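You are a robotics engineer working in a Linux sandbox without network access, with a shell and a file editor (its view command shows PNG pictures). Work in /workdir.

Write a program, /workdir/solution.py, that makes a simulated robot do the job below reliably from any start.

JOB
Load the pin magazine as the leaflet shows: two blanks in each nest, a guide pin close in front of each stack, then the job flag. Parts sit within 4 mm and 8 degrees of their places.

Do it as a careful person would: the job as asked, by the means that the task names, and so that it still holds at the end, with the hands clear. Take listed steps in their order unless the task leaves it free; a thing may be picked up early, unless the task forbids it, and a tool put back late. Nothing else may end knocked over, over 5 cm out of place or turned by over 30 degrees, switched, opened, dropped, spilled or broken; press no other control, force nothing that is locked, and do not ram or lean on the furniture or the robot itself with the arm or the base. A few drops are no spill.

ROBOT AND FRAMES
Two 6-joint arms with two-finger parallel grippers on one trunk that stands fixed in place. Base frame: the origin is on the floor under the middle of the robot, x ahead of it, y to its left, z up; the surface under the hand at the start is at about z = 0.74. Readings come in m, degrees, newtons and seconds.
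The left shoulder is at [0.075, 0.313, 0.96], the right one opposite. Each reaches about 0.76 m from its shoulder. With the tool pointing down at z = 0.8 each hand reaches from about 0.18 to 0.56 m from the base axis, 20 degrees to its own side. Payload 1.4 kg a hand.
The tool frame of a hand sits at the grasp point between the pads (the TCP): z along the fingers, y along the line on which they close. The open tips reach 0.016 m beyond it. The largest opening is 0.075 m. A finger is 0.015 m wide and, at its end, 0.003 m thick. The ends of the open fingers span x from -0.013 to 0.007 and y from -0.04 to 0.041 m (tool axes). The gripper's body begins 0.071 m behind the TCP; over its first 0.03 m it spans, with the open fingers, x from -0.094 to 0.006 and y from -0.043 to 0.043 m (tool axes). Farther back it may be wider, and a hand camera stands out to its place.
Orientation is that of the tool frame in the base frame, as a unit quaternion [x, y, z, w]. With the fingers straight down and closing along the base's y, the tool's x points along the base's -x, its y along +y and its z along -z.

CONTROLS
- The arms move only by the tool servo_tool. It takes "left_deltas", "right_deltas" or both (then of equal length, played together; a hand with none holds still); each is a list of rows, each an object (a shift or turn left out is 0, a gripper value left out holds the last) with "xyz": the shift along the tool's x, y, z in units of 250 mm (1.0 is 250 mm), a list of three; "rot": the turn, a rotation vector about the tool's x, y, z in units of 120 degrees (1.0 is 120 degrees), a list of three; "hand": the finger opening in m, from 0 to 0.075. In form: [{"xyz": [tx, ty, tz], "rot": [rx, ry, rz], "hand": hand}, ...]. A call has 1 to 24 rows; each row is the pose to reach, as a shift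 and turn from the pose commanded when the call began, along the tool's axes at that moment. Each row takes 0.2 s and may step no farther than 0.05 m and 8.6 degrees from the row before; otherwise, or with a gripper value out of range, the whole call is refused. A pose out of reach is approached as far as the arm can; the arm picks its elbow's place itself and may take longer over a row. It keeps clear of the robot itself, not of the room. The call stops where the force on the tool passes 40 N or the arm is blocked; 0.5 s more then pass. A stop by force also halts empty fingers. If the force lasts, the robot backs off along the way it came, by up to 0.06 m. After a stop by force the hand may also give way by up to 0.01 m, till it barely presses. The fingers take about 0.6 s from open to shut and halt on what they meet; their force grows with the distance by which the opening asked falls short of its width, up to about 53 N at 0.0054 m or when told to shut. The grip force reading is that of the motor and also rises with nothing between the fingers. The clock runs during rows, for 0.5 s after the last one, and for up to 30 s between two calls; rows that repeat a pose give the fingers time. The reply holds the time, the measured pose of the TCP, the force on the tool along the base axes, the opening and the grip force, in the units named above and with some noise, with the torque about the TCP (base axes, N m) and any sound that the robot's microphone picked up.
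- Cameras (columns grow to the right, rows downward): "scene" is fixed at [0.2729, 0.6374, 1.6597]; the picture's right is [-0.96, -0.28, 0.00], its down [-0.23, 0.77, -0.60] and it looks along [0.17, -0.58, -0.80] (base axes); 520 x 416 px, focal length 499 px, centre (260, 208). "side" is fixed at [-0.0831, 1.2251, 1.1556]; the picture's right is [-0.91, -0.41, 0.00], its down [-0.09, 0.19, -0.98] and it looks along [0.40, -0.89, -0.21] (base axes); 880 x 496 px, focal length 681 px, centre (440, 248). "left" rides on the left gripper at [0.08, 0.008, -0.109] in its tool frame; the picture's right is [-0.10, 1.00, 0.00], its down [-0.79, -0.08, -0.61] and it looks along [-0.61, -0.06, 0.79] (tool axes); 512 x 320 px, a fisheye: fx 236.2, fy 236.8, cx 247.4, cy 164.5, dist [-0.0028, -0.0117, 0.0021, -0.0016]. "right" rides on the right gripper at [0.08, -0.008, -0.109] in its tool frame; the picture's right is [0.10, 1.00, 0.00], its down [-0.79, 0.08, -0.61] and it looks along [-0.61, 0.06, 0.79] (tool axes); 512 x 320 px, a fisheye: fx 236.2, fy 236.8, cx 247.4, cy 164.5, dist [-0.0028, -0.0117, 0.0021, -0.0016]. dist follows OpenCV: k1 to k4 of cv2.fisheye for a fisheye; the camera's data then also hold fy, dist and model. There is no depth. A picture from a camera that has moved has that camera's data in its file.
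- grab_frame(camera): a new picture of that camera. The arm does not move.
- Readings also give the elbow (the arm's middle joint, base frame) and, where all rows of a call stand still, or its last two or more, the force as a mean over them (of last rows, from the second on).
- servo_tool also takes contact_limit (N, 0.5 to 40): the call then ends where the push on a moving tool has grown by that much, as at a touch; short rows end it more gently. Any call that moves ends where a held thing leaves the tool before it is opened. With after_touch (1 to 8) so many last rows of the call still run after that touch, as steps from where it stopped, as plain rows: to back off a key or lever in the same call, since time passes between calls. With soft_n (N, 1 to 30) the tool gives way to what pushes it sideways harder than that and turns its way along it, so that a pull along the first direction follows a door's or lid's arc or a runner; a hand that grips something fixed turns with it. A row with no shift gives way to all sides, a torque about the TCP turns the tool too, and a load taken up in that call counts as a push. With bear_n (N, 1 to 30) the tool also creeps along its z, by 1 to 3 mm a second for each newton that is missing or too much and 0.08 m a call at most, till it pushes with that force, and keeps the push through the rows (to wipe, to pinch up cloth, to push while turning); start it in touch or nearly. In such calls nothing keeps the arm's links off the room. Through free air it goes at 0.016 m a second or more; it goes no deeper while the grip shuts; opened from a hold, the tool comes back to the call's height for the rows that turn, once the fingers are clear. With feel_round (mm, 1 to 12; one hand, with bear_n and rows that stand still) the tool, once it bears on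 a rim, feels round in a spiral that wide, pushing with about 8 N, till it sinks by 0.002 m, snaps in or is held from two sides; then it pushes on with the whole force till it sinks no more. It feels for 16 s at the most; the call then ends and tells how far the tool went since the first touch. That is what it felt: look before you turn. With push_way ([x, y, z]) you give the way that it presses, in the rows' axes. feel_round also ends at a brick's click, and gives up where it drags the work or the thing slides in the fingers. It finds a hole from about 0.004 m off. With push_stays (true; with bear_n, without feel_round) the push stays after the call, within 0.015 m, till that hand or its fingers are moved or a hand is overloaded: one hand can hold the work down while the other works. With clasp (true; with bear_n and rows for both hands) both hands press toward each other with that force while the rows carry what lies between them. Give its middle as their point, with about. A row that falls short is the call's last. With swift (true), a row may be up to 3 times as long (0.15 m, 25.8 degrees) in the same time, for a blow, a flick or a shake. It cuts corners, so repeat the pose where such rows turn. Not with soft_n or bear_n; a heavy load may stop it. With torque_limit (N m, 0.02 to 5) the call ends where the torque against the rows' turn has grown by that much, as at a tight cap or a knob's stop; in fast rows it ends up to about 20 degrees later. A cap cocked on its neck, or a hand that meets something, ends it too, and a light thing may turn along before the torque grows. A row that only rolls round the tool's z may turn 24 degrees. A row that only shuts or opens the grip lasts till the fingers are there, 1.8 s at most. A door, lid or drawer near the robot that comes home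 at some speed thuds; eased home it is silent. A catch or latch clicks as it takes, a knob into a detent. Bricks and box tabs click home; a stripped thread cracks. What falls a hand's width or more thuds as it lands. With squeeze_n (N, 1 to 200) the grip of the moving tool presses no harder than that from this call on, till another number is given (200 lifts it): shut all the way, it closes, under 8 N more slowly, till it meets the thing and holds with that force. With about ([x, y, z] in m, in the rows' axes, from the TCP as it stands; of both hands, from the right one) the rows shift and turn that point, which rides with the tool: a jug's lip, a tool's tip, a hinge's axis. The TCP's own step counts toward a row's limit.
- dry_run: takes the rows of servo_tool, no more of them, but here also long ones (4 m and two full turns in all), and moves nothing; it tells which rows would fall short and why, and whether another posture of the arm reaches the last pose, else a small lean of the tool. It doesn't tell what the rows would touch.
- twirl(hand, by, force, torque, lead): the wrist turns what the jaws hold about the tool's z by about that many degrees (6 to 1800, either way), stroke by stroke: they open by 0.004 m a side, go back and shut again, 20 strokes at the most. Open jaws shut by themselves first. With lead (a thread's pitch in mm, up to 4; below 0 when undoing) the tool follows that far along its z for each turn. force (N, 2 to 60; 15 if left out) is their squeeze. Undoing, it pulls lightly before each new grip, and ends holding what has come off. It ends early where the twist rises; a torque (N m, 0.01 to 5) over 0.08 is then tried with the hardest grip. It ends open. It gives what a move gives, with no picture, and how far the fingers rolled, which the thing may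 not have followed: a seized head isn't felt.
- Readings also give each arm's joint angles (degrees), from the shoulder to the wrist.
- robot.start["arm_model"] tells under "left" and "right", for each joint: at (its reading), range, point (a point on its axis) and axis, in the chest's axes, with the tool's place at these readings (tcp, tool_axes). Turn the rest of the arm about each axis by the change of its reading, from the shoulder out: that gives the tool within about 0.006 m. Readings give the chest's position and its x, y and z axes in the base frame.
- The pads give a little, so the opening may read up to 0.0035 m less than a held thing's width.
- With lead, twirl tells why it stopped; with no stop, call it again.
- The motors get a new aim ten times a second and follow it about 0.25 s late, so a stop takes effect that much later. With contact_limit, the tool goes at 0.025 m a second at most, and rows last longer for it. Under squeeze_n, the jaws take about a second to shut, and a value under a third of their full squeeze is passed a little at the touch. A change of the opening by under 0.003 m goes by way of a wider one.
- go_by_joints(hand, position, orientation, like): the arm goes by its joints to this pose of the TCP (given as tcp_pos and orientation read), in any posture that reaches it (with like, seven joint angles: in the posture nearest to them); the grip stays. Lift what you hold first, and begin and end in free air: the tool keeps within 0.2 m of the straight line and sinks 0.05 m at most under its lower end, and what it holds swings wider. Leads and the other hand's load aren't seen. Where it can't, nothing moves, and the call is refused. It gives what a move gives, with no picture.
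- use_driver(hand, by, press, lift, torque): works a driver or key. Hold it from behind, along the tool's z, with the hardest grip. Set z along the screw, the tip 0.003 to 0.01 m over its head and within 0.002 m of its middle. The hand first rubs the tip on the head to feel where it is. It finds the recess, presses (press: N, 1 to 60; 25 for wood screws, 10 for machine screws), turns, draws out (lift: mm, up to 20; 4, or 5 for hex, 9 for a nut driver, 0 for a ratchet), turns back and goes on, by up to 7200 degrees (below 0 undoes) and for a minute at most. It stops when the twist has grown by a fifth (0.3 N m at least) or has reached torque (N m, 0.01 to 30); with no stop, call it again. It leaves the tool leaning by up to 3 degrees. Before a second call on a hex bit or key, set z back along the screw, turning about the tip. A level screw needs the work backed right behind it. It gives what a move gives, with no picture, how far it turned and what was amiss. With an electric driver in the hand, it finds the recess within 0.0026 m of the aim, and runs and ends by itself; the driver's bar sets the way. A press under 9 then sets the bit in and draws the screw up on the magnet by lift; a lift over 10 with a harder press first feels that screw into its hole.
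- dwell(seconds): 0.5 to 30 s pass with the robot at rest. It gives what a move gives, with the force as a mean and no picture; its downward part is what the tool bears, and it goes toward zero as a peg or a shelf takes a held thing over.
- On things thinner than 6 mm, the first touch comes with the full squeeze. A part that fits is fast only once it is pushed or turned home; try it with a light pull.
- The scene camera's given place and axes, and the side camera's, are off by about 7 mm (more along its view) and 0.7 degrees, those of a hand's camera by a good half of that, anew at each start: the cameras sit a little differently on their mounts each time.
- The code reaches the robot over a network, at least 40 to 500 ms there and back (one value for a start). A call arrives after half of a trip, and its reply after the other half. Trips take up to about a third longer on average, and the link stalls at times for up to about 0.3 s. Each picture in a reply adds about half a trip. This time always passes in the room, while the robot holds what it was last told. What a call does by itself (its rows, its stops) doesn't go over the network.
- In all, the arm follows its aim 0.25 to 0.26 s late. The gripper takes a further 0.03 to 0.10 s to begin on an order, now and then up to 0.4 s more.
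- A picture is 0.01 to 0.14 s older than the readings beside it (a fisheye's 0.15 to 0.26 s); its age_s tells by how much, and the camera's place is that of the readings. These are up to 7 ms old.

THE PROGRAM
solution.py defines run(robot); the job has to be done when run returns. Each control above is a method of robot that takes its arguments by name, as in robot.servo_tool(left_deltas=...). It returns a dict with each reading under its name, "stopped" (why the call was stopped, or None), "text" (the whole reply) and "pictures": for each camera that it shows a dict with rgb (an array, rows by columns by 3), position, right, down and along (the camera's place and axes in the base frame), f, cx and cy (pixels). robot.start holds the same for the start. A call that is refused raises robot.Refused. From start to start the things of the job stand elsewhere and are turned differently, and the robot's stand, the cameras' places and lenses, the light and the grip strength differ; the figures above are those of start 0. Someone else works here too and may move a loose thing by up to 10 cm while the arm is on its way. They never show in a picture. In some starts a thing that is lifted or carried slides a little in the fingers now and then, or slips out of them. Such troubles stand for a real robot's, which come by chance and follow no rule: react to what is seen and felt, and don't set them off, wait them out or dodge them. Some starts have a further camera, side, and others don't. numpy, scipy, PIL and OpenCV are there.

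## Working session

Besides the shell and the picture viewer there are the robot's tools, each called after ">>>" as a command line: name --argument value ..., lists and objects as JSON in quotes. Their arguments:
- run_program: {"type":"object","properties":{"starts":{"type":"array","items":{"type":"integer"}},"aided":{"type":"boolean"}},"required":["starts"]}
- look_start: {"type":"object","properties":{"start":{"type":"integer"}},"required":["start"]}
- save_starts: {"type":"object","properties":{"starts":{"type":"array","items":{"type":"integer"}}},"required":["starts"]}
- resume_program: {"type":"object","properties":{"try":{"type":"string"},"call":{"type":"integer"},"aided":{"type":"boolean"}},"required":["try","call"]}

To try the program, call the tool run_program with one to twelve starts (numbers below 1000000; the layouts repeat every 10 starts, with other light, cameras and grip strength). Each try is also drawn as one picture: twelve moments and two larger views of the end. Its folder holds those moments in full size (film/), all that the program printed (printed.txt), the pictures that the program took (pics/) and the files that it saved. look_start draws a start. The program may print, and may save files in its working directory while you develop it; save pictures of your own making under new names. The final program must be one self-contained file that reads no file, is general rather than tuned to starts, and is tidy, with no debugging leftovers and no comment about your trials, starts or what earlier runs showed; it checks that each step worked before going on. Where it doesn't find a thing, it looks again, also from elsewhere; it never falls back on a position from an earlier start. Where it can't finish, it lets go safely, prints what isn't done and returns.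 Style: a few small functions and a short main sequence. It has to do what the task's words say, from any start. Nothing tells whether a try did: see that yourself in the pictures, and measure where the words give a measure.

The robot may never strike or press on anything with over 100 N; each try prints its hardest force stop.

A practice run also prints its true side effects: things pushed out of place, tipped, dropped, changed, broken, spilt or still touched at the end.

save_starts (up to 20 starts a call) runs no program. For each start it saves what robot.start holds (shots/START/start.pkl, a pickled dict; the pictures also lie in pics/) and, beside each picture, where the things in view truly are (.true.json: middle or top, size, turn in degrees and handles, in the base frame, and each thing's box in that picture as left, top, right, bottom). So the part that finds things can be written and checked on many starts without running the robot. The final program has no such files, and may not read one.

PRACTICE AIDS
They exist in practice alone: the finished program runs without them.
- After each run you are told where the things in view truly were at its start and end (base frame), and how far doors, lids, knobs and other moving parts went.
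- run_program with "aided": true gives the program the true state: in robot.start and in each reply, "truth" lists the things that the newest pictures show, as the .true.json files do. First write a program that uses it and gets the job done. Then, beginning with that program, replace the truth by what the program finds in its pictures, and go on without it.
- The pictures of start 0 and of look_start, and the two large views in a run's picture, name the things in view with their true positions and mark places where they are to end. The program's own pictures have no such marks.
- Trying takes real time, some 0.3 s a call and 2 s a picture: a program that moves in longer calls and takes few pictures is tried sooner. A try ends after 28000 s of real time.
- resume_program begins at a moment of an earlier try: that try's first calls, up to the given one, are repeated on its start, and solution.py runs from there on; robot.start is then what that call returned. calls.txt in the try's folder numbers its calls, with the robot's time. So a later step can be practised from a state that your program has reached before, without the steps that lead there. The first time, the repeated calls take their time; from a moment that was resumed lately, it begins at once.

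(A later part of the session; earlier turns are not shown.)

```bash
cd /workdir; cat src/2_vision.py
```

```text
# ---------------------------------------------------------------- estimation

class Belief:
    """Mean and covariance of everything that is uncertain, in slots of six numbers."""

    def __init__(self):
        self.mean, self.cov = np.zeros(0), np.zeros((0, 0))
        self.random = np.random.default_rng(0)
        self.jitter = self.add(np.zeros(6))

    def add(self, sigma):
        slot = np.arange(6) + len(self.mean)
        self.mean, self.cov = np.pad(self.mean, (0, 6)), np.pad(self.cov, (0, 6))
        self.widen(slot, sigma)
        return slot

    def widen(self, slot, sigma):
        self.cov[slot, slot] += np.square(sigma)

    def forget(self, slot, sigma, keep=0.0):
        self.mean[slot] *= keep
        self.cov[slot] *= keep
        self.cov[:, slot] *= keep
        self.widen(slot, sigma * np.sqrt(1 - keep ** 2))

    def error(self, slot):
        return frame(*self.mean[slot].reshape(2, 3))

    def slope(self, pose_now, slots):
        """How the pose that pose_now() gives moves, in its own axes, with each number."""
        back, poses, slots = inv(pose_now()), [], slots[self.cov[slots, slots] > 0]
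        for i in slots:
            self.mean[i] += 1e-5
            poses.append(pose_now())
            self.mean[i] -= 1e-5
        slope = np.zeros((6, len(self.mean)))
        slope[:, slots] = twist_of(back @ np.array(poses)).T / 1e-5
        return slope


class Body:
    """A thing that rides on a parent: another thing, an arm or nothing. Its error is in the parent's axes."""

    def __init__(self, belief, shape, parent=None, home=np.eye(4), sigma=np.zeros(6)):
        self.belief, self.shape, self.slot = belief, shape, belief.add(sigma)
        self.parent, self.home, self.misses = parent, home, 0

    def put(self, parent, home, sigma):
        self.parent, self.home, self.misses = parent, home, 0
        self.belief.forget(self.slot, sigma)

    @property
    def local(self):
        error = self.belief.error(self.slot)
        local = error @ self.home
        if not isinstance(self.parent, Arm):
            local[:3, 3] = place_of(self.home) + place_of(error)
        return local

    @property
    def pose(self):
        return self.parent.pose @ self.local if self.parent else self.local

    @property
    def slots(self):
        return np.r_[self.slot, self.parent.slots] if self.parent else self.slot


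def camera_pose(picture):
    axes = np.column_stack([picture["right"], picture["down"], picture["along"]])
    return frame(picture["position"], turn_of(axes))


class View:
    """A picture with the camera (a Body) that took it."""

    def __init__(self, picture, camera, opening=None):
        self.camera, self.opening = camera, opening
        self.focal = np.array([picture["f"], picture.get("fy", picture["f"])])
        self.centre = np.array([picture["cx"], picture["cy"]])
        self.fisheye = np.r_[picture["dist"][::-1], 1] if picture.get("model") == "fisheye" else None
        self.image = cv2.GaussianBlur(np.float32(picture["rgb"]), (0, 0), 0.7)
        self.blurs = {}
        rows, columns = np.indices(self.image.shape[:2])
        blind = np.pad(np.zeros_like(rows[4:-4, 4:-4], bool), 4, constant_values=True)
        if self.fisheye is not None:
            blind |= np.hypot(columns - self.centre[0], rows - self.centre[1]) > 1.04 * self.focal[0]
        self.in_frame = np.float32(~blind)
        self.beside_hand = self.in_frame if opening is None else self.in_frame * ~self.hand_mask()

    def hand_mask(self):
        mask = np.zeros(self.image.shape[:2], np.uint8)
        for points in (finger_points(self.opening, 1), finger_points(self.opening, -1), palm_points(self.opening)):
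            for piece in (points[points[:, 2] > -0.021], points[points[:, 2] < -0.019]):
                if len(piece):
                    pixels = self.project(apply(inv(self.camera.local), piece))
                    cv2.fillConvexPoly(mask, cv2.convexHull(np.int32(pixels)), 1)
        return cv2.dilate(mask, np.ones((7, 7))) > 0

    def project(self, points):
        """Pixels of points that are given in the camera's axes."""
        if self.fisheye is None:
            return points[..., :2] / np.maximum(points[..., 2:], MM) * self.focal + self.centre
        angle = np.minimum(np.arctan2(norm(points[..., :2], axis=-1, keepdims=True), points[..., 2:]), 1.6)
        return unit(points[..., :2]) * angle * np.polyval(self.fisheye, angle ** 2) * self.focal + self.centre

    def pixels(self, points):
        return self.project(apply(inv(self.camera.pose), points))

    def blurred(self, sigma):
        if sigma not in self.blurs:
            self.blurs[sigma] = cv2.GaussianBlur(self.image, (0, 0), sigma)
        return self.blurs[sigma]


def sample(image, pixels, how=cv2.INTER_LINEAR):
    grid = np.float32(pixels.reshape(-1, *pixels.shape[-2:]))
    found = cv2.remap(image, grid, None, how, borderMode=cv2.BORDER_REPLICATE)
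    return found.reshape(pixels.shape[:-1] + image.shape[2:])


def contrast(outside, inside, polarity):
    change = outside - inside
    light, hue = change.mean(-1), 1.5 * (change[..., 0] - change[..., 2])
    return np.where(polarity == 0, np.hypot(light, hue), polarity * light)


def edge_geometry(view, pose, outline):
    """Pixels and outward normals of an outline, and how far each moves outward with the pose."""
    points = outline[:, :3]
    pixels = view.project(apply(pose, points))
    flow = np.stack([view.project(apply(pose, points + 1e-5 * axis)) - pixels for axis in np.eye(3)], -1) / 1e-5
    tangent, outward = (np.einsum("nij,nj->ni", flow, outline[:, i:i + 3]) for i in (3, 6))
    normals = unit(tangent[:, ::-1] * [-1, 1])
    normals *= np.where((normals * outward).sum(1) < 0, -1, 1)[:, None]
    along = np.einsum("ni,nij->nj", normals, flow)
    return pixels, normals, np.column_stack([along, np.cross(points, along)])


def nearest_edges(view, pixels, normals, polarity, reach):
    """Distance to the likeliest edge along each normal, and its strength from 0 to 1."""
    steps = np.arange(-reach - 1, reach + 1.1, 0.5)
    colours = sample(view.image, pixels[:, None] + normals[:, None] * steps[:, None], cv2.INTER_CUBIC)
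    slope = contrast(colours[:, 2:], colours[:, :-2], polarity[:, None]) / (colours.mean((1, 2))[:, None] + 20)
    before, here, after, steps = slope[:, :-2], slope[:, 1:-1], slope[:, 2:], steps[2:-2]
    peaks = np.where((here >= before) & (here > after) & (here > 0.02), here, 0)
    best = np.arange(len(pixels)), (np.sqrt(peaks) * np.exp(-(steps / reach) ** 2)).argmax(1)
    between = 0.25 * (before - after)[best] / np.minimum((before - 2 * here + after)[best], -1e-6)
    strength = np.clip((peaks[best] - 0.02) / 0.04, 0, 1)
    return np.where(strength > 0, steps[best[1]] + between, 0), strength


def rough_match(view, pose, outline, cov, random):
    """The small move of the pose, drawn from cov, that best lays the outline on the picture."""
    outline = outline[::1 + len(outline) // 120]
    _, normals, slope = edge_geometry(view, pose, outline)
    doubt = np.sqrt(np.einsum("ni,ij,nj->n", slope, cov, slope).mean())
    root, middle, scatter = np.linalg.cholesky(cov), np.zeros(6), 2.5 * np.eye(6)
    for turn, gap in enumerate(np.geomspace(np.clip(doubt / 2, 1.5, 6), 1.5, 9 if doubt > 4 else 4)):
        draws = random.multivariate_normal(middle, scatter, 300 if turn or doubt < 4 else 2500)
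        moves = draws @ root.T
        pixels = view.project(apply(pose @ frame(moves[:, :3], moves[:, 3:]), outline[:, :3]))
        outside, inside = (sample(view.blurred(round(gap) / 2), pixels + way * gap * normals) for way in (1, -1))
        edge = np.tanh(5 * contrast(outside, inside, outline[:, 9]) / ((outside + inside).mean(-1) + 40))
        score = (edge * sample(view.in_frame, pixels)).sum(1) - 0.3 * (draws ** 2).sum(1)
        best = draws[np.argsort(-score)[:25]]
        middle, scatter = best.mean(0), 1.3 * np.cov(best.T) + 1e-3 * np.eye(6)
    return root @ middle


def match(view, body, outline_now, least, off=np.inf):
    """The share of an outline that fits the picture; from the least share on, it corrects the belief."""
    belief = body.belief

    def seen_pose():
        return inv(view.camera.pose) @ body.pose @ belief.error(belief.jitter)

    outline = outline_now()
    if len(outline) < 10:
        return 0.0
    belief.forget(belief.jitter, spread(norm(place_of(seen_pose())) + 0.05, 0.05))
    prior, slots = belief.mean.copy(), np.r_[view.camera.slots, body.slots, belief.jitter]
    slope = belief.slope(seen_pose, slots)
    cov = slope @ belief.cov @ slope.T
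    ray = unit(place_of(inv(seen_pose())))
    across = np.pad(np.eye(3) - np.outer(ray, ray), (0, 3))
    move = rough_match(view, seen_pose(), outline, inv(inv(cov) + across / off ** 2), belief.random)
    belief.mean += belief.cov @ slope.T @ np.linalg.solve(cov, move)
    for reach in (5, 4, 3, 2.5, 2, 2):
        if reach in (5, 3):
            outline, slope = outline_now(), belief.slope(seen_pose, slots)
            cross = belief.cov @ slope.T
            cov = np.pad(slope @ cross, (0, 1)) + np.diag([0] * 6 + [0.2 ** 2])  # the last: blur's bias
        if len(outline) < 10:
            belief.mean = prior
            return 0.0
        pixels, normals, rows = edge_geometry(view, seen_pose(), outline)
        gaps, strength = nearest_edges(view, pixels, normals, outline[:, 9], reach)
        wanted, misses = gaps + rows @ slope @ (belief.mean - prior), gaps
        rows = np.column_stack([rows, np.ones(len(rows))])
        for _ in range(3):
            weighted = rows.T * strength / (1 + (misses / (0.35 * reach)) ** 2) ** 2
            gain = np.linalg.solve(np.eye(7) + weighted @ rows @ cov, weighted)
            misses = wanted - rows @ cov @ gain @ wanted
        belief.mean = prior + cross @ (gain @ wanted)[:6]
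    share = np.mean((strength > 0.25) & (abs(misses) < 1))
    surprise = np.sqrt((gain @ wanted) @ cov @ (gain @ wanted))
    DBG.match(view, body, pixels, normals, gaps, strength, misses, share, surprise, least)  #D
    share *= surprise < 8
    if share < least:
        belief.mean = prior
        return share
    belief.cov -= cross @ (gain @ rows)[:6, :6] @ cross.T
    belief.cov = (belief.cov + belief.cov.T) / 2
    return share


# ---------------------------------------------------------------- finding things on the table

CELL = 3 * MM
PLAN = np.stack(np.meshgrid(np.arange(0.2, 0.95, CELL), np.arange(-0.75, 0.75, CELL), TABLE, indexing="ij"),
                -1)[:, :, 0]


def ramp(value, start, end):
    return np.clip((value - start) / (end - start), 0, 1)


def colour_maps(view):
    """How much each pixel looks like each material, judged against the table's colour."""
    pixels = view.pixels(PLAN[25:170:4, 80:-80:4])
    colours = sample(view.image, pixels)[sample(view.beside_hand, pixels) > 0.5]
    brown = colours[colours[:, 0] > 1.12 * colours[:, 2]]
    table = np.median(brown, 0) if len(brown) else view.image.mean((0, 1))
    red, green, blue = np.moveaxis(np.log((view.image + 8) / (table + 8)), 2, 0)
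    cool = blue - red
    grey = ramp(cool, 0.08, 0.2) * ramp(cool, 0.8, 0.65)
    return {"metal": np.maximum(grey * ramp(red, -0.6, -0.35), ramp(blue, 0.35, 0.5) * ramp(red, 0, 0.1)),
            "black": np.maximum(grey * ramp(red, -0.1, -0.35), ramp(red, -0.7, -1) * ramp(cool, 0.8, 0.65)),
            "blue": ramp(cool, 0.6, 0.8),
            "yellow": ramp(green - blue, 0.2, 0.45),
            "table": ramp(abs(cool), 0.2, 0.08) * ramp(red, -0.9, -0.6)}


def stencil(solid, yaw, margin):
    """The solid's footprint, grown by margin, on cells of the plan."""
    count = int((norm(solid.half) + 0.02) / CELL)
    steps = np.arange(-count, count + 1) * CELL
    points = apply(frame(turn=-yaw * UP), lattice(steps, steps, [0.5]))
    inside = solid_distance(solid._replace(height=1.0), points) < margin
    return np.float32(inside.reshape(len(steps), -1))


def candidates(view, ground, wanted, table, solid, count):
    """Scores and poses on the ground, best first, where the solid's footprint has the wanted colour."""
    floors = [view.pixels(ground + z * UP) for z in (0.15 * solid.height, solid.height)]
    low, top = (sample(wanted * view.beside_hand, pixels) for pixels in floors)
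    filled = 0.35 * low + 0.65 * top if solid.is_round else np.minimum(low, top)
    free = np.maximum(*(sample((0.4 * table + 0.6 * (1 - wanted)) * view.beside_hand, pixels) for pixels in floors))
    yaws = [0] if solid.is_round else np.arange(0, 180, 3) * DEG
    scores = []
    for yaw in yaws:
        inside, ring = stencil(solid, yaw, 0), stencil(solid, yaw, 12 * MM) - stencil(solid, yaw, 3 * MM)
        scores.append(cv2.filter2D(filled, -1, inside / inside.sum()) * cv2.filter2D(free, -1, ring / ring.sum()))
    score, yaw, found = np.max(scores, 0), np.take(yaws, np.argmax(scores, 0)), []
    while len(found) < count and score.max() > 0.3:
        best = np.unravel_index(score.argmax(), score.shape)
        found.append((score[best], frame(ground[best], yaw[best] * UP)))
        score[norm(PLAN - PLAN[best], axis=2) < max(2 * solid.half.min(), 0.035)] = 0
    return found


def resting(body):
    """Where on its parent a body is to be sought: a hole keeps it in place."""
    return body.home if in_hole(body) and body.shape is PIN else body.local


def looseness(thing, pose):
    """How far a body, or a part at a seat, may be from a pose on its parent."""
    if isinstance(thing.parent, Arm):
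        return spread((4, 0.4, 4), (0.5, 6, 0.5))
    if in_hole(thing):
        return spread((0.4, 0.4, 0), (1.2, 1.2, 4 * (thing.shape is FLAG)))
    if is_lying(pose):
        return spread((5, 5, 0), (0, 0, 5))
    return spread((4, 4, 0), (0, 0, 2 * (not thing.shape.solids[-1].is_round)))


class Scene:
    """The things on the table, and what the cameras tell about them."""

    def __init__(self, robot):
        self.robot, self.belief = robot, Belief()
        self.cameras = {name: Body(self.belief, None, None, camera_pose(picture), spread(7, 0.6))
                        for name, picture in sorted(robot.start["pictures"].items()) if name in ("scene", "side")}
        self.table, self.magazine, self.rack = (Body(self.belief, shape) for shape in (None, MAGAZINE, RACK))
        self.things = [self.magazine, self.rack] + [Body(self.belief, shape) for shape in 4 * [LARGE, SMALL]]
        for shape, place in zip(4 * [PIN] + [FLAG], RACK_HOLES):
            self.things.append(Body(self.belief, shape, self.rack, frame(place), spread((0.4, 0.4, 0), 0.5)))
        self.seats = seats_of(self.magazine)

    @property
    def missing(self):
        return [body for body in self.things if not body.parent]

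    @property
    def bodies(self):
        missing = self.missing
        return [body for body in self.things if body.parent and body.parent not in missing]

    def fixed_view(self, name):
        return View(self.robot.grab_frame(camera=name)["pictures"][name], self.cameras[name])

    def outline(self, view, body):
        """The edges of a body that the view should show, and their share of all its edges."""
        pose, eye = body.pose, place_of(view.camera.pose)
        own_eye = apply(inv(pose), eye[None])[0]
        step = np.clip(3 * norm(own_eye) / view.focal[0], 1.5 * MM, 5 * MM)
        pieces = [(solid, rod_outline(solid, own_eye, step) if solid.is_round
                   else box_outline(solid, own_eye, 1.5 * step, int(body.shape is MAGAZINE)))
                  for solid in body.shape.solids]
        if len(body.shape.holes):
            pieces.append((body.shape.solids[0], holes_outline(body.shape.holes, step)))
        rows = np.vstack([piece for _, piece in pieces])
        owners = np.concatenate([np.full(len(piece), id(solid)) for solid, piece in pieces])
        points = apply(pose, rows[:, :3])
        pixels = view.pixels(points)
        seen = sample(view.beside_hand, pixels) > 0.5
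        if view.opening is not None:
            in_tool = apply(inv(view.camera.parent.pose), points)
            between = (abs(in_tool[:, 1]) < view.opening / 2 + 3 * MM) & (norm(in_tool, axis=1) < 0.045)
            seen |= between & (sample(view.in_frame, pixels) > 0.5)
        for other in self.bodies:
            local = apply(inv(other.pose), np.vstack([eye, points]))
            for solid in other.shape.solids:
                seen &= ~solid_hides(solid, local[0], local[1:]) | ((owners == id(solid)) & (other is body))
        return rows[seen], seen.mean()

    def sight(self, view, body, least=0.6, off=np.inf):
        """Find a body near where it is believed to be; gives the share of its outline that fits."""
        return match(view, body, lambda: self.outline(view, body)[0], least, off)

    def adopt(self, view, body, guesses, least):
        """Move a body to the best fitting of some (parent, pose) guesses, if any fits."""
        belief, shares = self.belief, []
        for parent, pose in guesses:
            before = belief.mean.copy(), belief.cov.copy(), body.parent, body.home, body.misses
            doubt = 1 + min(body.misses, 1) if body.parent else 2 if parent is self.table else 1
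            body.parent = parent
            body.put(parent, pose, doubt * looseness(body, pose))
            shows = self.outline(view, body)[1] > 0.4
            shares.append(self.sight(view, body, least, np.inf if before[2] else 3.5 * MM) if shows else 0)
            if shares[-1] == max(shares):
                best = belief.mean, belief.cov, body.parent, body.home, body.misses
            belief.mean, belief.cov, body.parent, body.home, body.misses = before
        if max(shares, default=0) >= least:
            belief.mean, belief.cov, body.parent, body.home, body.misses = best
        return max(shares, default=0) >= least

    def track(self, view, body, loose):
        """Sight a body, also where it has shifted a little if loose; count a miss if it should show and does not."""
        edges, in_view = self.outline(view, body)
        if len(edges) < 14:
            return False
        share = self.sight(view, body, 0.8 if loose else 0.6)
        found = share >= 0.6
        if loose and share < 0.8:
            found = (self.adopt(view, body, [(body.parent, resting(body))], max(share + 0.15, 0.7))
                     or found and self.sight(view, body) >= 0.6)
        body.misses = 0 if found else body.misses + (in_view > 0.5 and share < 0.45)
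        return found

    def spots(self, view, material, solid, count):
        """Where a solid of some material may rest, on the table or on a plate, that is no known thing."""
        maps, ground = colour_maps(view), PLAN.copy()
        known = np.zeros(view.image.shape[:2], np.uint8)
        for body in self.bodies:
            for piece in body.shape.solids:
                if piece.half.min() > 0.04:
                    on_plate = solid_distance(piece, apply(inv(body.pose), PLAN + 0.01 * UP)) < 0
                    ground[on_plate, 2] += piece.foot[2] + piece.height
                else:
                    pixels = view.pixels(apply(body.pose, solid_points(piece)))
                    cv2.fillConvexPoly(known, cv2.convexHull(np.int32(pixels.round())), 1)
        return candidates(view, ground, maps[material] * (1 - known), maps["table"], solid, count)

    def find_magazine(self, view):
        """Its nests look alike, so it is also tried a nest farther either way."""
        ways = [frame(along * (NESTS[1] - NESTS[0]) * MM * X, half * np.pi * UP)
                for along, half in product((-1, 0, 1), (0, 1))]
        spots = self.spots(view, MAGAZINE.material, MAGAZINE.solids[0], 2)
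        self.adopt(view, self.magazine, [(self.table, pose @ way) for (_, pose), way in product(spots, ways)], 0.72)

    def find_rack(self, view):
        """Its ends are told apart by the flag, or else by the way it stood before."""
        yellow = cv2.GaussianBlur(colour_maps(view)["yellow"], (0, 0), 2)
        head = RACK_HOLES[-1] + lattice((-10, 0, 10), [0], (42, 52, 67)) * MM

        def likelihood(pose):
            return sample(yellow, view.pixels(apply(pose, head))).mean() + 0.02 * pose[:2, 0] @ self.rack.home[:2, 0]

        guesses = [(self.table, max(pose, pose @ frame(turn=np.pi * UP), key=likelihood))
                   for _, pose in self.spots(view, RACK.material, RACK.solids[0], 2)]
        self.adopt(view, self.rack, guesses, 0.72)

    def guesses(self, view, shape):
        """Ranked groups of guesses for a missing part: it may stand somewhere, sit in a seat or lie."""
        close = view.opening is not None
        if close or is_blank(shape):
            for score, pose in self.spots(view, shape.material, shape.solids[0], 14 if is_blank(shape) else 2):
                yield score + 2 * is_blank(shape), shape, [(self.table, pose)]
        for seat in self.seats + self.hole_seats(shape) if close else []:
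            if seat.shape is shape and self.is_free(seat):
                yield 1, shape, [(seat.parent, seat.pose)]
        if close or not is_blank(shape):
            lying, solid = laid_down(shape)
            turns = frame(turn=np.outer(np.arange(0, 181, 30 if is_blank(shape) else 180) * DEG, UP))
            for score, pose in self.spots(view, shape.material, solid, 2):
                yield score, shape, [(self.table, pose @ turn @ lying) for turn in turns]

    def survey(self, view):
        """Look in a view for the things that are missing."""
        if not self.magazine.parent:
            self.find_magazine(view)
        if not self.rack.parent:
            self.find_rack(view)
        shapes = {body.shape.name: body.shape for body in self.missing if body.shape.tip_heights}
        groups = [group for shape in shapes.values() for group in self.guesses(view, shape)]
        for rank, shape, guesses in sorted(groups, key=lambda group: -group[0]):
            wanted = [body for body in self.missing if body.shape is shape]
            if wanted and self.is_free(Seat("", shape, *guesses[0])):
                if self.adopt(view, wanted[0], guesses, 0.75):
                    DBG("FOUND", shape.name, round(float(rank), 2), DBG.true(self, wanted[0]))  #D

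    def hole_seats(self, shape):
        """All ways for a pin or the flag to stand in a hole."""
        holes = [(self.rack, place) for place in RACK_HOLES]
        holes += [(self.magazine, level(hole) + HOLE_FLOOR * MM * UP) for hole in MAGAZINE.holes]
        quarters = range(0 if is_blank(shape) else 4 if shape is FLAG else 1)
        return [Seat("a free hole", shape, parent, frame(place, quarter * np.pi / 2 * UP))
                for (parent, place), quarter in product(holes, quarters)]

    def is_free(self, seat, skip=(), room=-2 * MM):
        """Whether the seat is known, with some room round the middle of a part that would sit there."""
        solid = seat.shape.solids[0]
        middle = apply(seat.parent.pose @ seat.pose, (0.5 if is_blank(seat.shape) else 0.8) * solid.height * UP[None])
        skip = [*skip, self.rack] + [body for body in self.bodies if isinstance(body.parent, Arm)]
        least = min(solid.half[0], solid.height / 2) + room
        return seat.parent not in self.missing and self.distance(middle, skip)[0] > least

    def occupant(self, seat):
        """The part that stands at or near a seat, and how far it is off as a share of what is allowed."""
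        for body in self.bodies if seat.parent.parent else []:
            off = inv(seat.parent.pose @ seat.pose) @ body.pose
            near = norm(place_of(off)) < 0.02 and not is_lying(off)
            if body.shape is seat.shape and near and not isinstance(body.parent, Arm):
                turn = abs(wrapped(2 * bearing(off[:3, 0]))) / 2 * (body.shape is FLAG)
                return body, max(norm(place_of(off)) / (4 * MM), turn / (8 * DEG))
        return None, np.inf

    def distance(self, points, skip=(), enough=0.02):
        """From each point to the nearest thing or the robot's beam, up to a distance that is enough."""
        nearest = np.minimum(solid_distance(BEAM, points), enough)
        for body in self.bodies:
            if body not in skip:
                local = apply(inv(body.pose), points)
                for solid in body.shape.solids:
                    near = np.flatnonzero(abs(local[:, 0] - solid.foot[0]) < solid.half[0] + enough)
                    near = near[abs(local[near, 1] - solid.foot[1]) < solid.half[1] + enough]
                    nearest[near] = np.minimum(nearest[near], solid_distance(solid, local[near]))
        return nearest

    def clearance(self, poses, points, skip=()):
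        """For each pose, the room between points that ride on it and the things or the table."""
        cloud = apply(poses, points)
        room = np.minimum(cloud[..., 2] - TABLE, 0.02)
        low = (cloud[..., 2] < TABLE + 0.125) | (cloud[..., 0] < 0.21)
        room[low] = np.minimum(room[low], self.distance(cloud[low], skip))
        return room.min(-1)
```

```bash
cd /workdir; cat src/3_arm.py
```

```text
# ---------------------------------------------------------------- arms

JOINTS = [0, 1, 3, 4, 5, 6]
FRICTION = np.array([0.25, 0.78, 0.42, 0.4, 0.34, 0.4]) * DEG
STIFFNESS = np.array([80, 80, 80, 10, 10, 10])  # N m / rad
OWN_LOAD = 0.5  # N of the hand's weight that the motors don't make up for
SLACK = np.array([0.1, 0.15, 0.15, 0.25, 0.25, 0.25]) * DEG
BACKLASH, STEP_NOISE = 0.14 * DEG, 0.08 * DEG
JOINT_CHOICES = np.array(list(product((0, 1), repeat=6)))
EMPTY = 5 * MM
SAFE_HEIGHT, SAFE_RADIUS = TABLE + 0.125, 0.57


def pose_gap(goal, pose):
    """Shift and turn from a pose to the goal, along the base axes."""
    turn = goal[..., :3, :3] @ np.swapaxes(pose[..., :3, :3], -1, -2)
    return np.concatenate([place_of(goal) - place_of(pose), turn_of(turn)], -1)


def steps_between(start, end, stride):
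    """Evenly spaced poses after start and up to end, none more than one servo row apart."""
    shift, turn = twist_of(inv(start) @ end).reshape(2, 3)
    count = 1 + int(max(norm(shift) / stride, norm(turn) / (8 * DEG)))
    shares = np.arange(1, count + 1)[:, None] / count
    return start @ frame(shares * shift, shares * turn)


class Linkage:
    """The kinematics of one arm."""

    def __init__(self, start, side):
        model = {key: np.array(value, float) for key, value in start["arm_model"][side].items()}
        chest = frame(start["chest position"], turn_of(np.array(start["chest axes"]).T))
        self.tool = chest @ frame(model["tcp"], turn_of(model["tool_axes"].T))
        self.points, self.axes = apply(chest, model["point"][JOINTS]), unit(model["axis"][JOINTS]) @ chest[:3, :3].T
        self.zero, self.base = model["at"][JOINTS] * DEG, level(self.points[0])
        self.low = (model["range"][JOINTS, 0] + [5, 5, 18, 4, 5, 5]) * DEG
        self.high = (model["range"][JOINTS, 1] - [5, 5, 15, 4, 5, 5]) * DEG
        self.screws = np.zeros((6, 4, 4))
        self.screws[:, :3, :3] = np.cross(np.eye(3), self.axes[:, None])
        self.screws[:, :3, 3] = np.cross(self.points, self.axes)

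    def links(self, angles):
        turn = (angles - self.zero)[..., None, None]
        links = np.eye(4) + np.sin(turn) * self.screws + (1 - np.cos(turn)) * (self.screws @ self.screws)
        for i in range(1, 6):
            links[..., i, :, :] = links[..., i - 1, :, :] @ links[..., i, :, :]
        return links

    def forward(self, angles):
        return self.links(angles)[..., 5, :, :] @ self.tool

    def jacobian(self, angles):
        links = self.links(angles)
        axes = (links[..., :3, :3] @ self.axes[..., None])[..., 0]
        levers = place_of(links[..., 5:, :, :] @ self.tool) - apply(links, self.points[:, None])[..., 0, :]
        return np.swapaxes(np.concatenate([np.cross(axes, levers), axes], -1), -1, -2)

    def facing(self, goals):
        """A relaxed posture turned toward each goal."""
        swing = wrapped(bearing(place_of(goals) - self.base) - bearing(self.points[3] - self.base))
        relaxed = np.r_[self.zero[0], np.array([30, 90, 45, 90, 0]) * DEG]
        return relaxed + np.multiply.outer(swing * self.axes[0, 2], np.eye(6)[0])

    def inverse(self, goals, angles, error):
        """Readings that bring the tool nearest to the goals, place before turn, if the joints are off by error."""
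        for lever in np.r_[np.geomspace(0.3, 0.05, 10), [0.05] * 4]:
            weights = np.repeat([1, lever], 3)[:, None]
            gap = weights * pose_gap(goals, self.forward(angles + error))[..., None]
            slopes = np.swapaxes(weights * self.jacobian(angles + error), -1, -2)
            damping = (1e-6 + 0.2 * (gap ** 2).sum(-2, keepdims=True)) * np.eye(6)
            for _ in range(2):
                step = np.linalg.solve(slopes @ np.swapaxes(slopes, -1, -2) + damping, slopes @ gap)[..., 0]
                slopes = slopes * np.where(step > 0, angles < self.high, angles > self.low)[..., None]
            angles = np.clip(angles + step, self.low, self.high)
        return angles


class Arm:
    """One arm with its camera. Its pose is where the tool is believed to be, not where it is read."""

    shape = None

    def __init__(self, scene, side):
        self.scene, self.side, self.robot, self.belief = scene, side, scene.robot, scene.belief
        self.linkage = Linkage(self.robot.start, side)
        self.offset = self.belief.add(np.array([1, 1.2, 1.2, 2.2, 2.5, 2.8]) * DEG)
        self.sag = self.belief.add(np.array([0, 1, 1, 2, 2, 0]) * DEG)
        self.slack = self.belief.add(SLACK)
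        self.slots = np.r_[self.offset, self.sag, self.slack]
        self.angles, self.lash, self.droop, self.load = self.linkage.zero, 0.0, np.zeros(6), 0.0
        self.read(self.robot.start)
        self.aim = self.linkage.forward(self.angles)
        mount = inv(self.aim) @ camera_pose(self.robot.start["pictures"][side])
        self.camera = Body(self.belief, None, self, mount, spread(3.6, 0.4))

    def read(self, reply):
        angles = np.array(reply[f"{self.side}_joint angles"])[JOINTS] * DEG
        slopes = self.linkage.jacobian(angles)[:3]
        gap = reply[f"{self.side}_tcp_pos"] - place_of(self.linkage.forward(angles))
        angles += slopes.T @ np.linalg.solve(slopes @ slopes.T + 0.003 * np.eye(3), gap)
        change = angles - self.angles
        self.belief.forget(self.slack, SLACK, np.exp(-0.01 - norm(change) / (25 * DEG)))
        self.lash = np.clip(self.lash - change[0], -BACKLASH, BACKLASH)
        self.angles, self.levers, self.opening = angles, slopes[2], reply[f"{self.side}_opening"]
        self.force = np.array(reply[f"{self.side}_ft_force"])  #D

    @property
    def error(self):
        mean = self.belief.mean
        return mean[self.offset] + mean[self.sag] * self.levers + mean[self.slack] + self.lash * np.eye(6)[0]

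    @property
    def pose(self):
        return self.poses_at(self.angles)

    @property
    def held(self):
        return next((body for body in self.scene.bodies if body.parent is self), None)

    def poses_at(self, angles):
        return self.linkage.forward(angles + self.error)

    def solve(self, goals, near=None):
        return self.linkage.inverse(goals, self.linkage.facing(goals) if near is None else near, self.error)

    def view(self):
        return View(self.robot.grab_frame(camera=self.side)["pictures"][self.side], self.camera, self.opening)

    def send(self, aims, **hand):
        for first in range(0, len(aims), 24):
            chunk = np.array(aims[first:first + 24])
            rows = [{"xyz": (step[:3] / 0.25).tolist(), "rot": (step[3:] / (120 * DEG)).tolist(), **hand}
                    for step in twist_of(inv(self.aim) @ chunk)]
            reply = self.robot.servo_tool(**{f"{self.side}_deltas": rows})
            self.read(reply)
            self.aim = chunk[-1]
            if reply["stopped"] or "out of reach" in reply["text"]:
                self.aim = self.linkage.forward(self.angles)
                raise Setback(f"the {self.side} arm stopped: {reply['stopped'] or 'out of reach'}")
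            if self.held and self.opening < EMPTY:
                raise Setback(f"the {self.held.shape.name} is no longer between the fingers")

    def grip(self, opening):
        self.send([self.aim] * 3, hand=float(np.clip(opening, 0, WIDEST)))

    def follow(self, path, free=True):
        """Pass through rows of joint readings, leading each joint by its friction and droop."""
        ways = np.tanh(np.diff(np.vstack([self.angles, path]), axis=0) / (0.05 * DEG))
        aims = [self.aim]
        lift = (OWN_LOAD + self.load) * self.linkage.jacobian(path)[:, 2] / STIFFNESS
        for aim in self.linkage.forward(path + lift + self.droop + FRICTION * ways):
            aims += list(steps_between(aims[-1], aim, 0.048))
        self.send(aims[1:] + aims[-1:] * 2)
        DBG.moves.append((self.side, DBG.n, free, path[-1], self.droop + lift[-1], ways[-1], self.angles, bool(self.held)))  #D
        if free:
            self.droop = np.clip(self.droop + 0.45 * (path[-1] - self.angles), -1.5 * DEG, 1.5 * DEG)

    def line(self, goal, stride=0.02, free=True):
        path = [self.angles]
        for pose in steps_between(self.pose, goal, stride):
            path.append(self.solve(pose, path[-1]))
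        self.follow(np.array(path[1:]), free)

    def settle(self, goal, tolerance, point=PAD, tries=8):
        """Creep until a point of the tool is where the goal has it, moving as few joints as will do."""
        weights = np.array([1, 1, 0.6, 0.04, 0.04, 0.02])
        for _ in range(tries):
            gap = weights * pose_gap(goal @ frame(point), self.pose @ frame(point))
            DBG.line.append(f"({norm(gap) * 1e3:.1f})")  #D
            if norm(gap[:3]) < tolerance and norm(gap[3:]) < max(tolerance, MM):
                return True
            slopes = self.linkage.jacobian(self.angles + self.error)
            slopes[:3] += np.cross(slopes[3:].T, self.pose[:3, :3] @ point).T
            choices = weights[:, None] * slopes * JOINT_CHOICES[1:, None]
            steps = np.linalg.pinv(choices) @ gap
            left = gap - np.einsum("nij,nj->ni", choices, steps)
            cost = (left ** 2).sum(1) + STEP_NOISE ** 2 * (choices ** 2).sum((1, 2)) + 1e-4 * (steps ** 2).sum(1)
            self.follow(np.clip(self.angles + steps[cost.argmin()], self.linkage.low, self.linkage.high)[None])
        return False

    def raised(self, poses):
        """The poses lifted till the hand and its load are above all things."""
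        points = hand_points(self.opening)
        if self.held:
            points = np.vstack([points, apply(self.held.local, shape_points(self.held.shape))])
        return shifted(poses, np.maximum(SAFE_HEIGHT - apply(poses, points)[..., 2:].min(-2), 0) * UP)

    def cross_to(self, goal):
        """Rise, and swing to a pose straight above the goal with the hand drawn in."""
        above = self.raised(self.pose)
        if above[2, 3] > self.pose[2, 3] + 5 * MM:
            self.line(above)
        end = self.solve(self.raised(goal), self.solve(goal))
        path = np.linspace(self.angles, end, 3 + int(abs(end - self.angles).max() / (5 * DEG)))
        poses = self.raised(self.poses_at(path))
        out = level(place_of(poses)) - self.linkage.base
        swung = np.minimum(abs(bearing(out) - bearing(out[0])), abs(bearing(out) - bearing(out[-1])))
        inward = np.clip(norm(out, axis=1) - SAFE_RADIUS, 0, swung)
        self.follow(self.solve(shifted(poses, -inward[:, None] * unit(out)), path)[1:])

    def park(self):
        out = np.sign(self.linkage.base[1]) * 80 * DEG
        goal = shifted(hand_turn(out, 15 * DEG), self.linkage.base + 0.27 * heading(out) + 0.98 * UP)
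        if norm(place_of(goal) - place_of(self.pose)) > 0.06:
            self.cross_to(goal)

    def face(self, point, distance, pitch, swing=0.0):
        """Bring the camera to look at a point from above the things."""
        turn = hand_turn(bearing(point - self.linkage.base) + swing, pitch)
        sighted = place_of(self.camera.local) + distance * unit(np.array([-0.35, 0, 0.94]))
        self.cross_to(shifted(turn, point - turn[:3, :3] @ sighted))

    def lay_down(self, spot):
        """Lower what is held onto the table as it sits in the fingers, and let go."""
        part, turn = self.held, hand_turn(bearing(spot - self.linkage.base), 25 * DEG)
        points = apply(turn, np.vstack([TIP_CORNERS, apply(part.local, shape_points(part.shape))]))
        goal = shifted(turn, spot - points[points[:, 2].argmin()])
        self.cross_to(goal)
        self.line(goal, 0.01, free=False)
        part.parent, self.load = None, 0
        self.grip(WIDEST)

    def sight_fingers(self, view):
        return match(view, self, lambda: fingers_outline(self.opening), 0.6)
```

```bash
cd /workdir; cat src/4_plan.py
```

```text
# ---------------------------------------------------------------- choosing grips

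# Start and end are the part's poses on its parent and on the seat's; grip is the tool's pose on the part.
Move = namedtuple("Move", "cost arm part grip start seat end slides", defaults=(False,))

PITCHES = np.array([0, 12, 24, 35, 45, 52, 56, 59, 61, 90, 115, 135]) * DEG
SPINS = frame(turn=np.outer(np.arange(0, 360, 10) * DEG, UP))
PICK_GAP, RELEASE_GAP = 20 * MM, 9 * MM
RELAY_COST = 4


def width_of(shape, grip):
    solid = shape.solids[-1]
    return 2 * (solid.half[0] if solid.is_round else solid.half @ abs(grip[:2, 1]).round())


def jaw_points(shape, grip, gap):
    """Points on the hand as it opens by the gap round a part."""
    width = width_of(shape, grip)
    return np.vstack([hand_points(width + gap), finger_points(width, 1), finger_points(width, -1)])


def grips_of(shape, lying=False, pinches=(0,)):
    """Costs and poses of the tool on a part. The fingertips reach a little past its axis; in a pinch they
    stay back by a share of its radius."""
    costs, grips = [], []
    for quarter, pitch, (shallow, height), pinch in product(
            range(4 if shape is FLAG else 1), PITCHES[lying | (PITCHES < 1.2)], enumerate(shape.tip_heights), pinches):
        turn = hand_turn(0, pitch)
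        corners = apply(turn, TIP_CORNERS)
        past = (3.5 if lying and not is_blank(shape) else 6) * MM - pinch * shape.solids[0].half[0]
        grip = shifted(turn, (past - corners[:, 0].max(), 0, height * MM - corners[:, 2].min()))
        costs.append(0.7 * shallow + min(3 * (pitch - 32 * DEG) ** 2, 1) + 8 * pinch)
        grips.append(frame(turn=quarter * np.pi / 2 * UP) @ grip)
    return np.array(costs), np.array(grips)


def likenesses(shape, pose):
    """Costs and poses that all describe a part as the given pose does."""
    poses = pose[None] if shape is FLAG else pose @ SPINS
    if is_lying(pose) and shape is not FLAG:
        poses = np.vstack([poses, poses @ frame(shape.solids[0].height * UP, np.pi * X)])
    return 20 * poses[:, 2, 1] ** 2 * (shape is not FLAG), poses


def ends_of(seat):
    """Costs and poses in which a part may be let go at a seat."""
    costs, poses = likenesses(seat.shape, seat.pose)
    if seat.shape is FLAG:
        return np.array([0, 3.0 * RELAY_COST]), seat.pose @ SPINS[::len(SPINS) // 2]
    if in_hole(seat):
        return costs, shifted(poses, 6 * MM * UP)
    if not is_blank(seat.shape) or seat.parent.shape is not MAGAZINE:
        return costs, poses
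    rim, ways = seat.shape.solids[0].half[0] * X, [(0, 0, 0), (2, 0, 7), (5, 7, 7), (7, 13, 0)]
    poses = [shifted(poses @ frame(-rim, -lean * DEG * Y) @ frame(rim), -short * MM * Y) for _, short, lean in ways]
    return np.repeat([way[0] for way in ways], len(costs)), np.vstack(poses)


def reach_cost(arm, tools):
    """How near each pose brings the arm to its joint limits; infinite if out of reach."""
    costs = np.full(tools.shape[:-2], np.inf)
    near = norm(level(place_of(tools) - 0.16 * tools[..., :3, 2]) - arm.linkage.base, axis=-1) < 0.62
    near &= tools[..., 2, 2] < -0.3
    if near.any():
        angles = arm.solve(tools[near])
        miss = norm(pose_gap(tools[near], arm.poses_at(angles)) / spread(1, 1), axis=-1)
        margin = np.minimum(angles - arm.linkage.low, arm.linkage.high - angles)
        strain = (ramp(margin, 15 * DEG, 0) ** 2).sum(-1) + 0.1 * angles[:, 5] ** 2
        costs[near] = np.where(miss < 1, strain, np.inf)
    return costs


def room_cost(clearance):
    return np.where(clearance > MM, 6 * MM / np.clip(clearance, MM, 12 * MM) - 0.5, np.inf)


def best_holds(arm, shape, grips, parent, choices, gap, skip, shifts=np.zeros((1, 3))):
    """For each grip, the cost and the pose of the part that suits the arm best among the choices."""
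    tools = shifted((parent.pose @ choices[1] @ grips[:, None])[:, :, None], shifts)
    costs = choices[0] + reach_cost(arm, tools).max(2)
    for grip, row, row_tools in zip(grips, costs, tools):
        points, best = jaw_points(shape, grip, gap), np.inf
        for batch in np.array_split(np.argsort(row), 1 + len(row) // 12):
            batch = batch[row[batch] < best]
            if len(batch):
                row[batch] += room_cost(arm.scene.clearance(row_tools[batch], points, skip).min(1))
                best = min(best, row[batch].min())
    return costs.min(1), choices[1][costs.argmin(1)]


def free_spots(scene, arms, count):
    """Places on the table with room round them, within reach of both arms."""
    spots = lattice(np.arange(0.3, 0.58, 0.025), np.arange(-0.35, 0.36, 0.025), [TABLE])
    room = scene.distance(spots + 0.01 * UP, enough=0.11)
    reach = np.max([norm(level(spots) - arm.linkage.base, axis=1) for arm in arms], 0)
    score, found = np.where(room > 0.055, 3 * room - reach, -np.inf), []
    while len(found) < count and score.max() > -np.inf:
        found.append(spots[score.argmax()])
        score[norm(spots - found[-1], axis=1) < 0.08] = -np.inf
    return found


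def side_seats(scene, arms, part):
    """Free places where a part can be set down to be gripped anew."""
    shape, spots = part.shape, free_spots(scene, arms, 6)
    poses = [frame(spot) for spot in spots if is_blank(shape)]
    if is_lying(part.pose):
        poses += [frame(spot, yaw * DEG * UP) @ laid_down(shape)[0]
                  for spot, yaw in product(spots[:4], range(0, 360 if shape is FLAG else 180, 45))]
    return ([Seat("a free spot", shape, scene.table, pose) for pose in poses]
            + [seat for seat in scene.hole_seats(shape) if scene.is_free(seat, [part], 4 * MM)])


def stack_of(scene, part):
    """The part, with the blank that it stands on or that stands on it."""
    return [body for body in scene.bodies if body is part
            or body.shape is part.shape and norm(level(place_of(body.pose - part.pose))) < 3 * MM]


def slides(scene, arms, part, seat):
    """Moves that shift a standing blank a short way; for that a pinch at its near side will do."""
    costs, grips = grips_of(part.shape, pinches=(0, 0.25, 0.5, 0.7))
    shift = level(place_of(seat.parent.pose @ seat.pose - part.pose))
    for arm in arms:
        holds = best_holds(arm, part.shape, grips, part.parent, likenesses(part.shape, part.local), RELEASE_GAP,
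                           stack_of(scene, part), np.outer([0, 1], shift))
        for cost, grip, start in zip(costs + holds[0], grips, holds[1]):
            end = inv(seat.parent.pose) @ shifted(part.parent.pose @ start, shift)
            yield Move(cost, arm, part, grip, start, seat, end, True)


def pulls(scene, arms, part):
    """Slides that bring a far blank nearer to an arm."""
    place = place_of(part.pose)
    way = min((arm.linkage.base - level(place) for arm in arms), key=norm)
    for spot in place + 0.05 * heading(bearing(way) + np.array([0, -30, 30, -55, 55]) * DEG):
        passed = np.linspace(place, spot, 4)[1:] + 0.01 * UP
        if scene.distance(passed, [part], 0.05).min() > part.shape.solids[0].half[0] + 8 * MM:
            moves = slides(scene, arms, part, Seat("a nearer spot", part.shape, scene.table, frame(spot)))
            return [move._replace(cost=move.cost + 10 * RELAY_COST) for move in moves]
    return []


def carries(scene, arms, parts, seat):
    """Rounds of moves for like parts: to the seat if there is one, to a side seat, and nearer to an arm."""
    shape, lying, held = parts[0].shape, is_lying(parts[0].pose), parts[0].parent in arms
    costs, grips = grips_of(shape, lying)
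    if held:
        costs, grips = np.r_[0, costs], np.vstack([inv(parts[0].local)[None], grips])
        picks = {(parts[0].parent, parts[0]): (np.r_[0, np.inf + costs[1:]], [None] * len(grips))}
    else:
        picks = {(arm, part): best_holds(arm, shape, grips, part.parent, likenesses(shape, resting(part)),
                                         PICK_GAP, [part]) for arm, part in product(arms, parts)}

    def ends(goal, gap):
        skip = parts if len(parts) == 1 else []
        return {arm: best_holds(arm, shape, grips, goal.parent, ends_of(goal), gap, skip) for arm in arms}

    def moves(goal, goal_ends, extra):
        return [Move(cost, arm, part, grip, start, goal, end) for (arm, part), (pick, starts) in picks.items()
                for cost, grip, start, end in zip(costs + pick + goal_ends[arm][0] + extra, grips, starts,
                                                  goal_ends[arm][1])]

    final = ends(seat, RELEASE_GAP) if seat else dict.fromkeys(arms, (0, None))
    yield moves(seat, final, 0) if seat else []
    found = []
    for side_seat in side_seats(scene, arms, parts[0]):
        between = ends(side_seat, PICK_GAP)
        # From a lying seat it is enough that the part can be stood up.
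        enough = np.where(is_lying(side_seat.pose) & (grips[:, 2, 2] < -0.3), 3 * RELAY_COST, np.inf)
        onward = min((costs + between[arm][0] + np.minimum(final[arm][0], enough)).min() for arm in arms)
        found += moves(side_seat, between, RELAY_COST + onward)
    yield [move for move in found if scene.is_free(move.seat, [move.part])]
    if is_blank(shape) and not lying:
        near = [part for (_, part), (pick, _) in picks.items() if pick.min() < 1]
        yield [move for part in parts if part not in near for move in pulls(scene, arms, part)]


def cheapest(rounds, random, variety):
    """The best move from rounds of ever more roundabout ones; variety keeps a failed move from being repeated."""
    best = None
    for moves in rounds:
        moves = [move._replace(cost=move.cost + variety * random.random()) for move in moves if move.cost < np.inf]
        best = min(moves + [best] * bool(best), key=lambda move: move.cost, default=None)
        if best and best.cost < RELAY_COST + 1:
            break
    if not best:
        raise Setback("no grip brings a part there")
    return best
```

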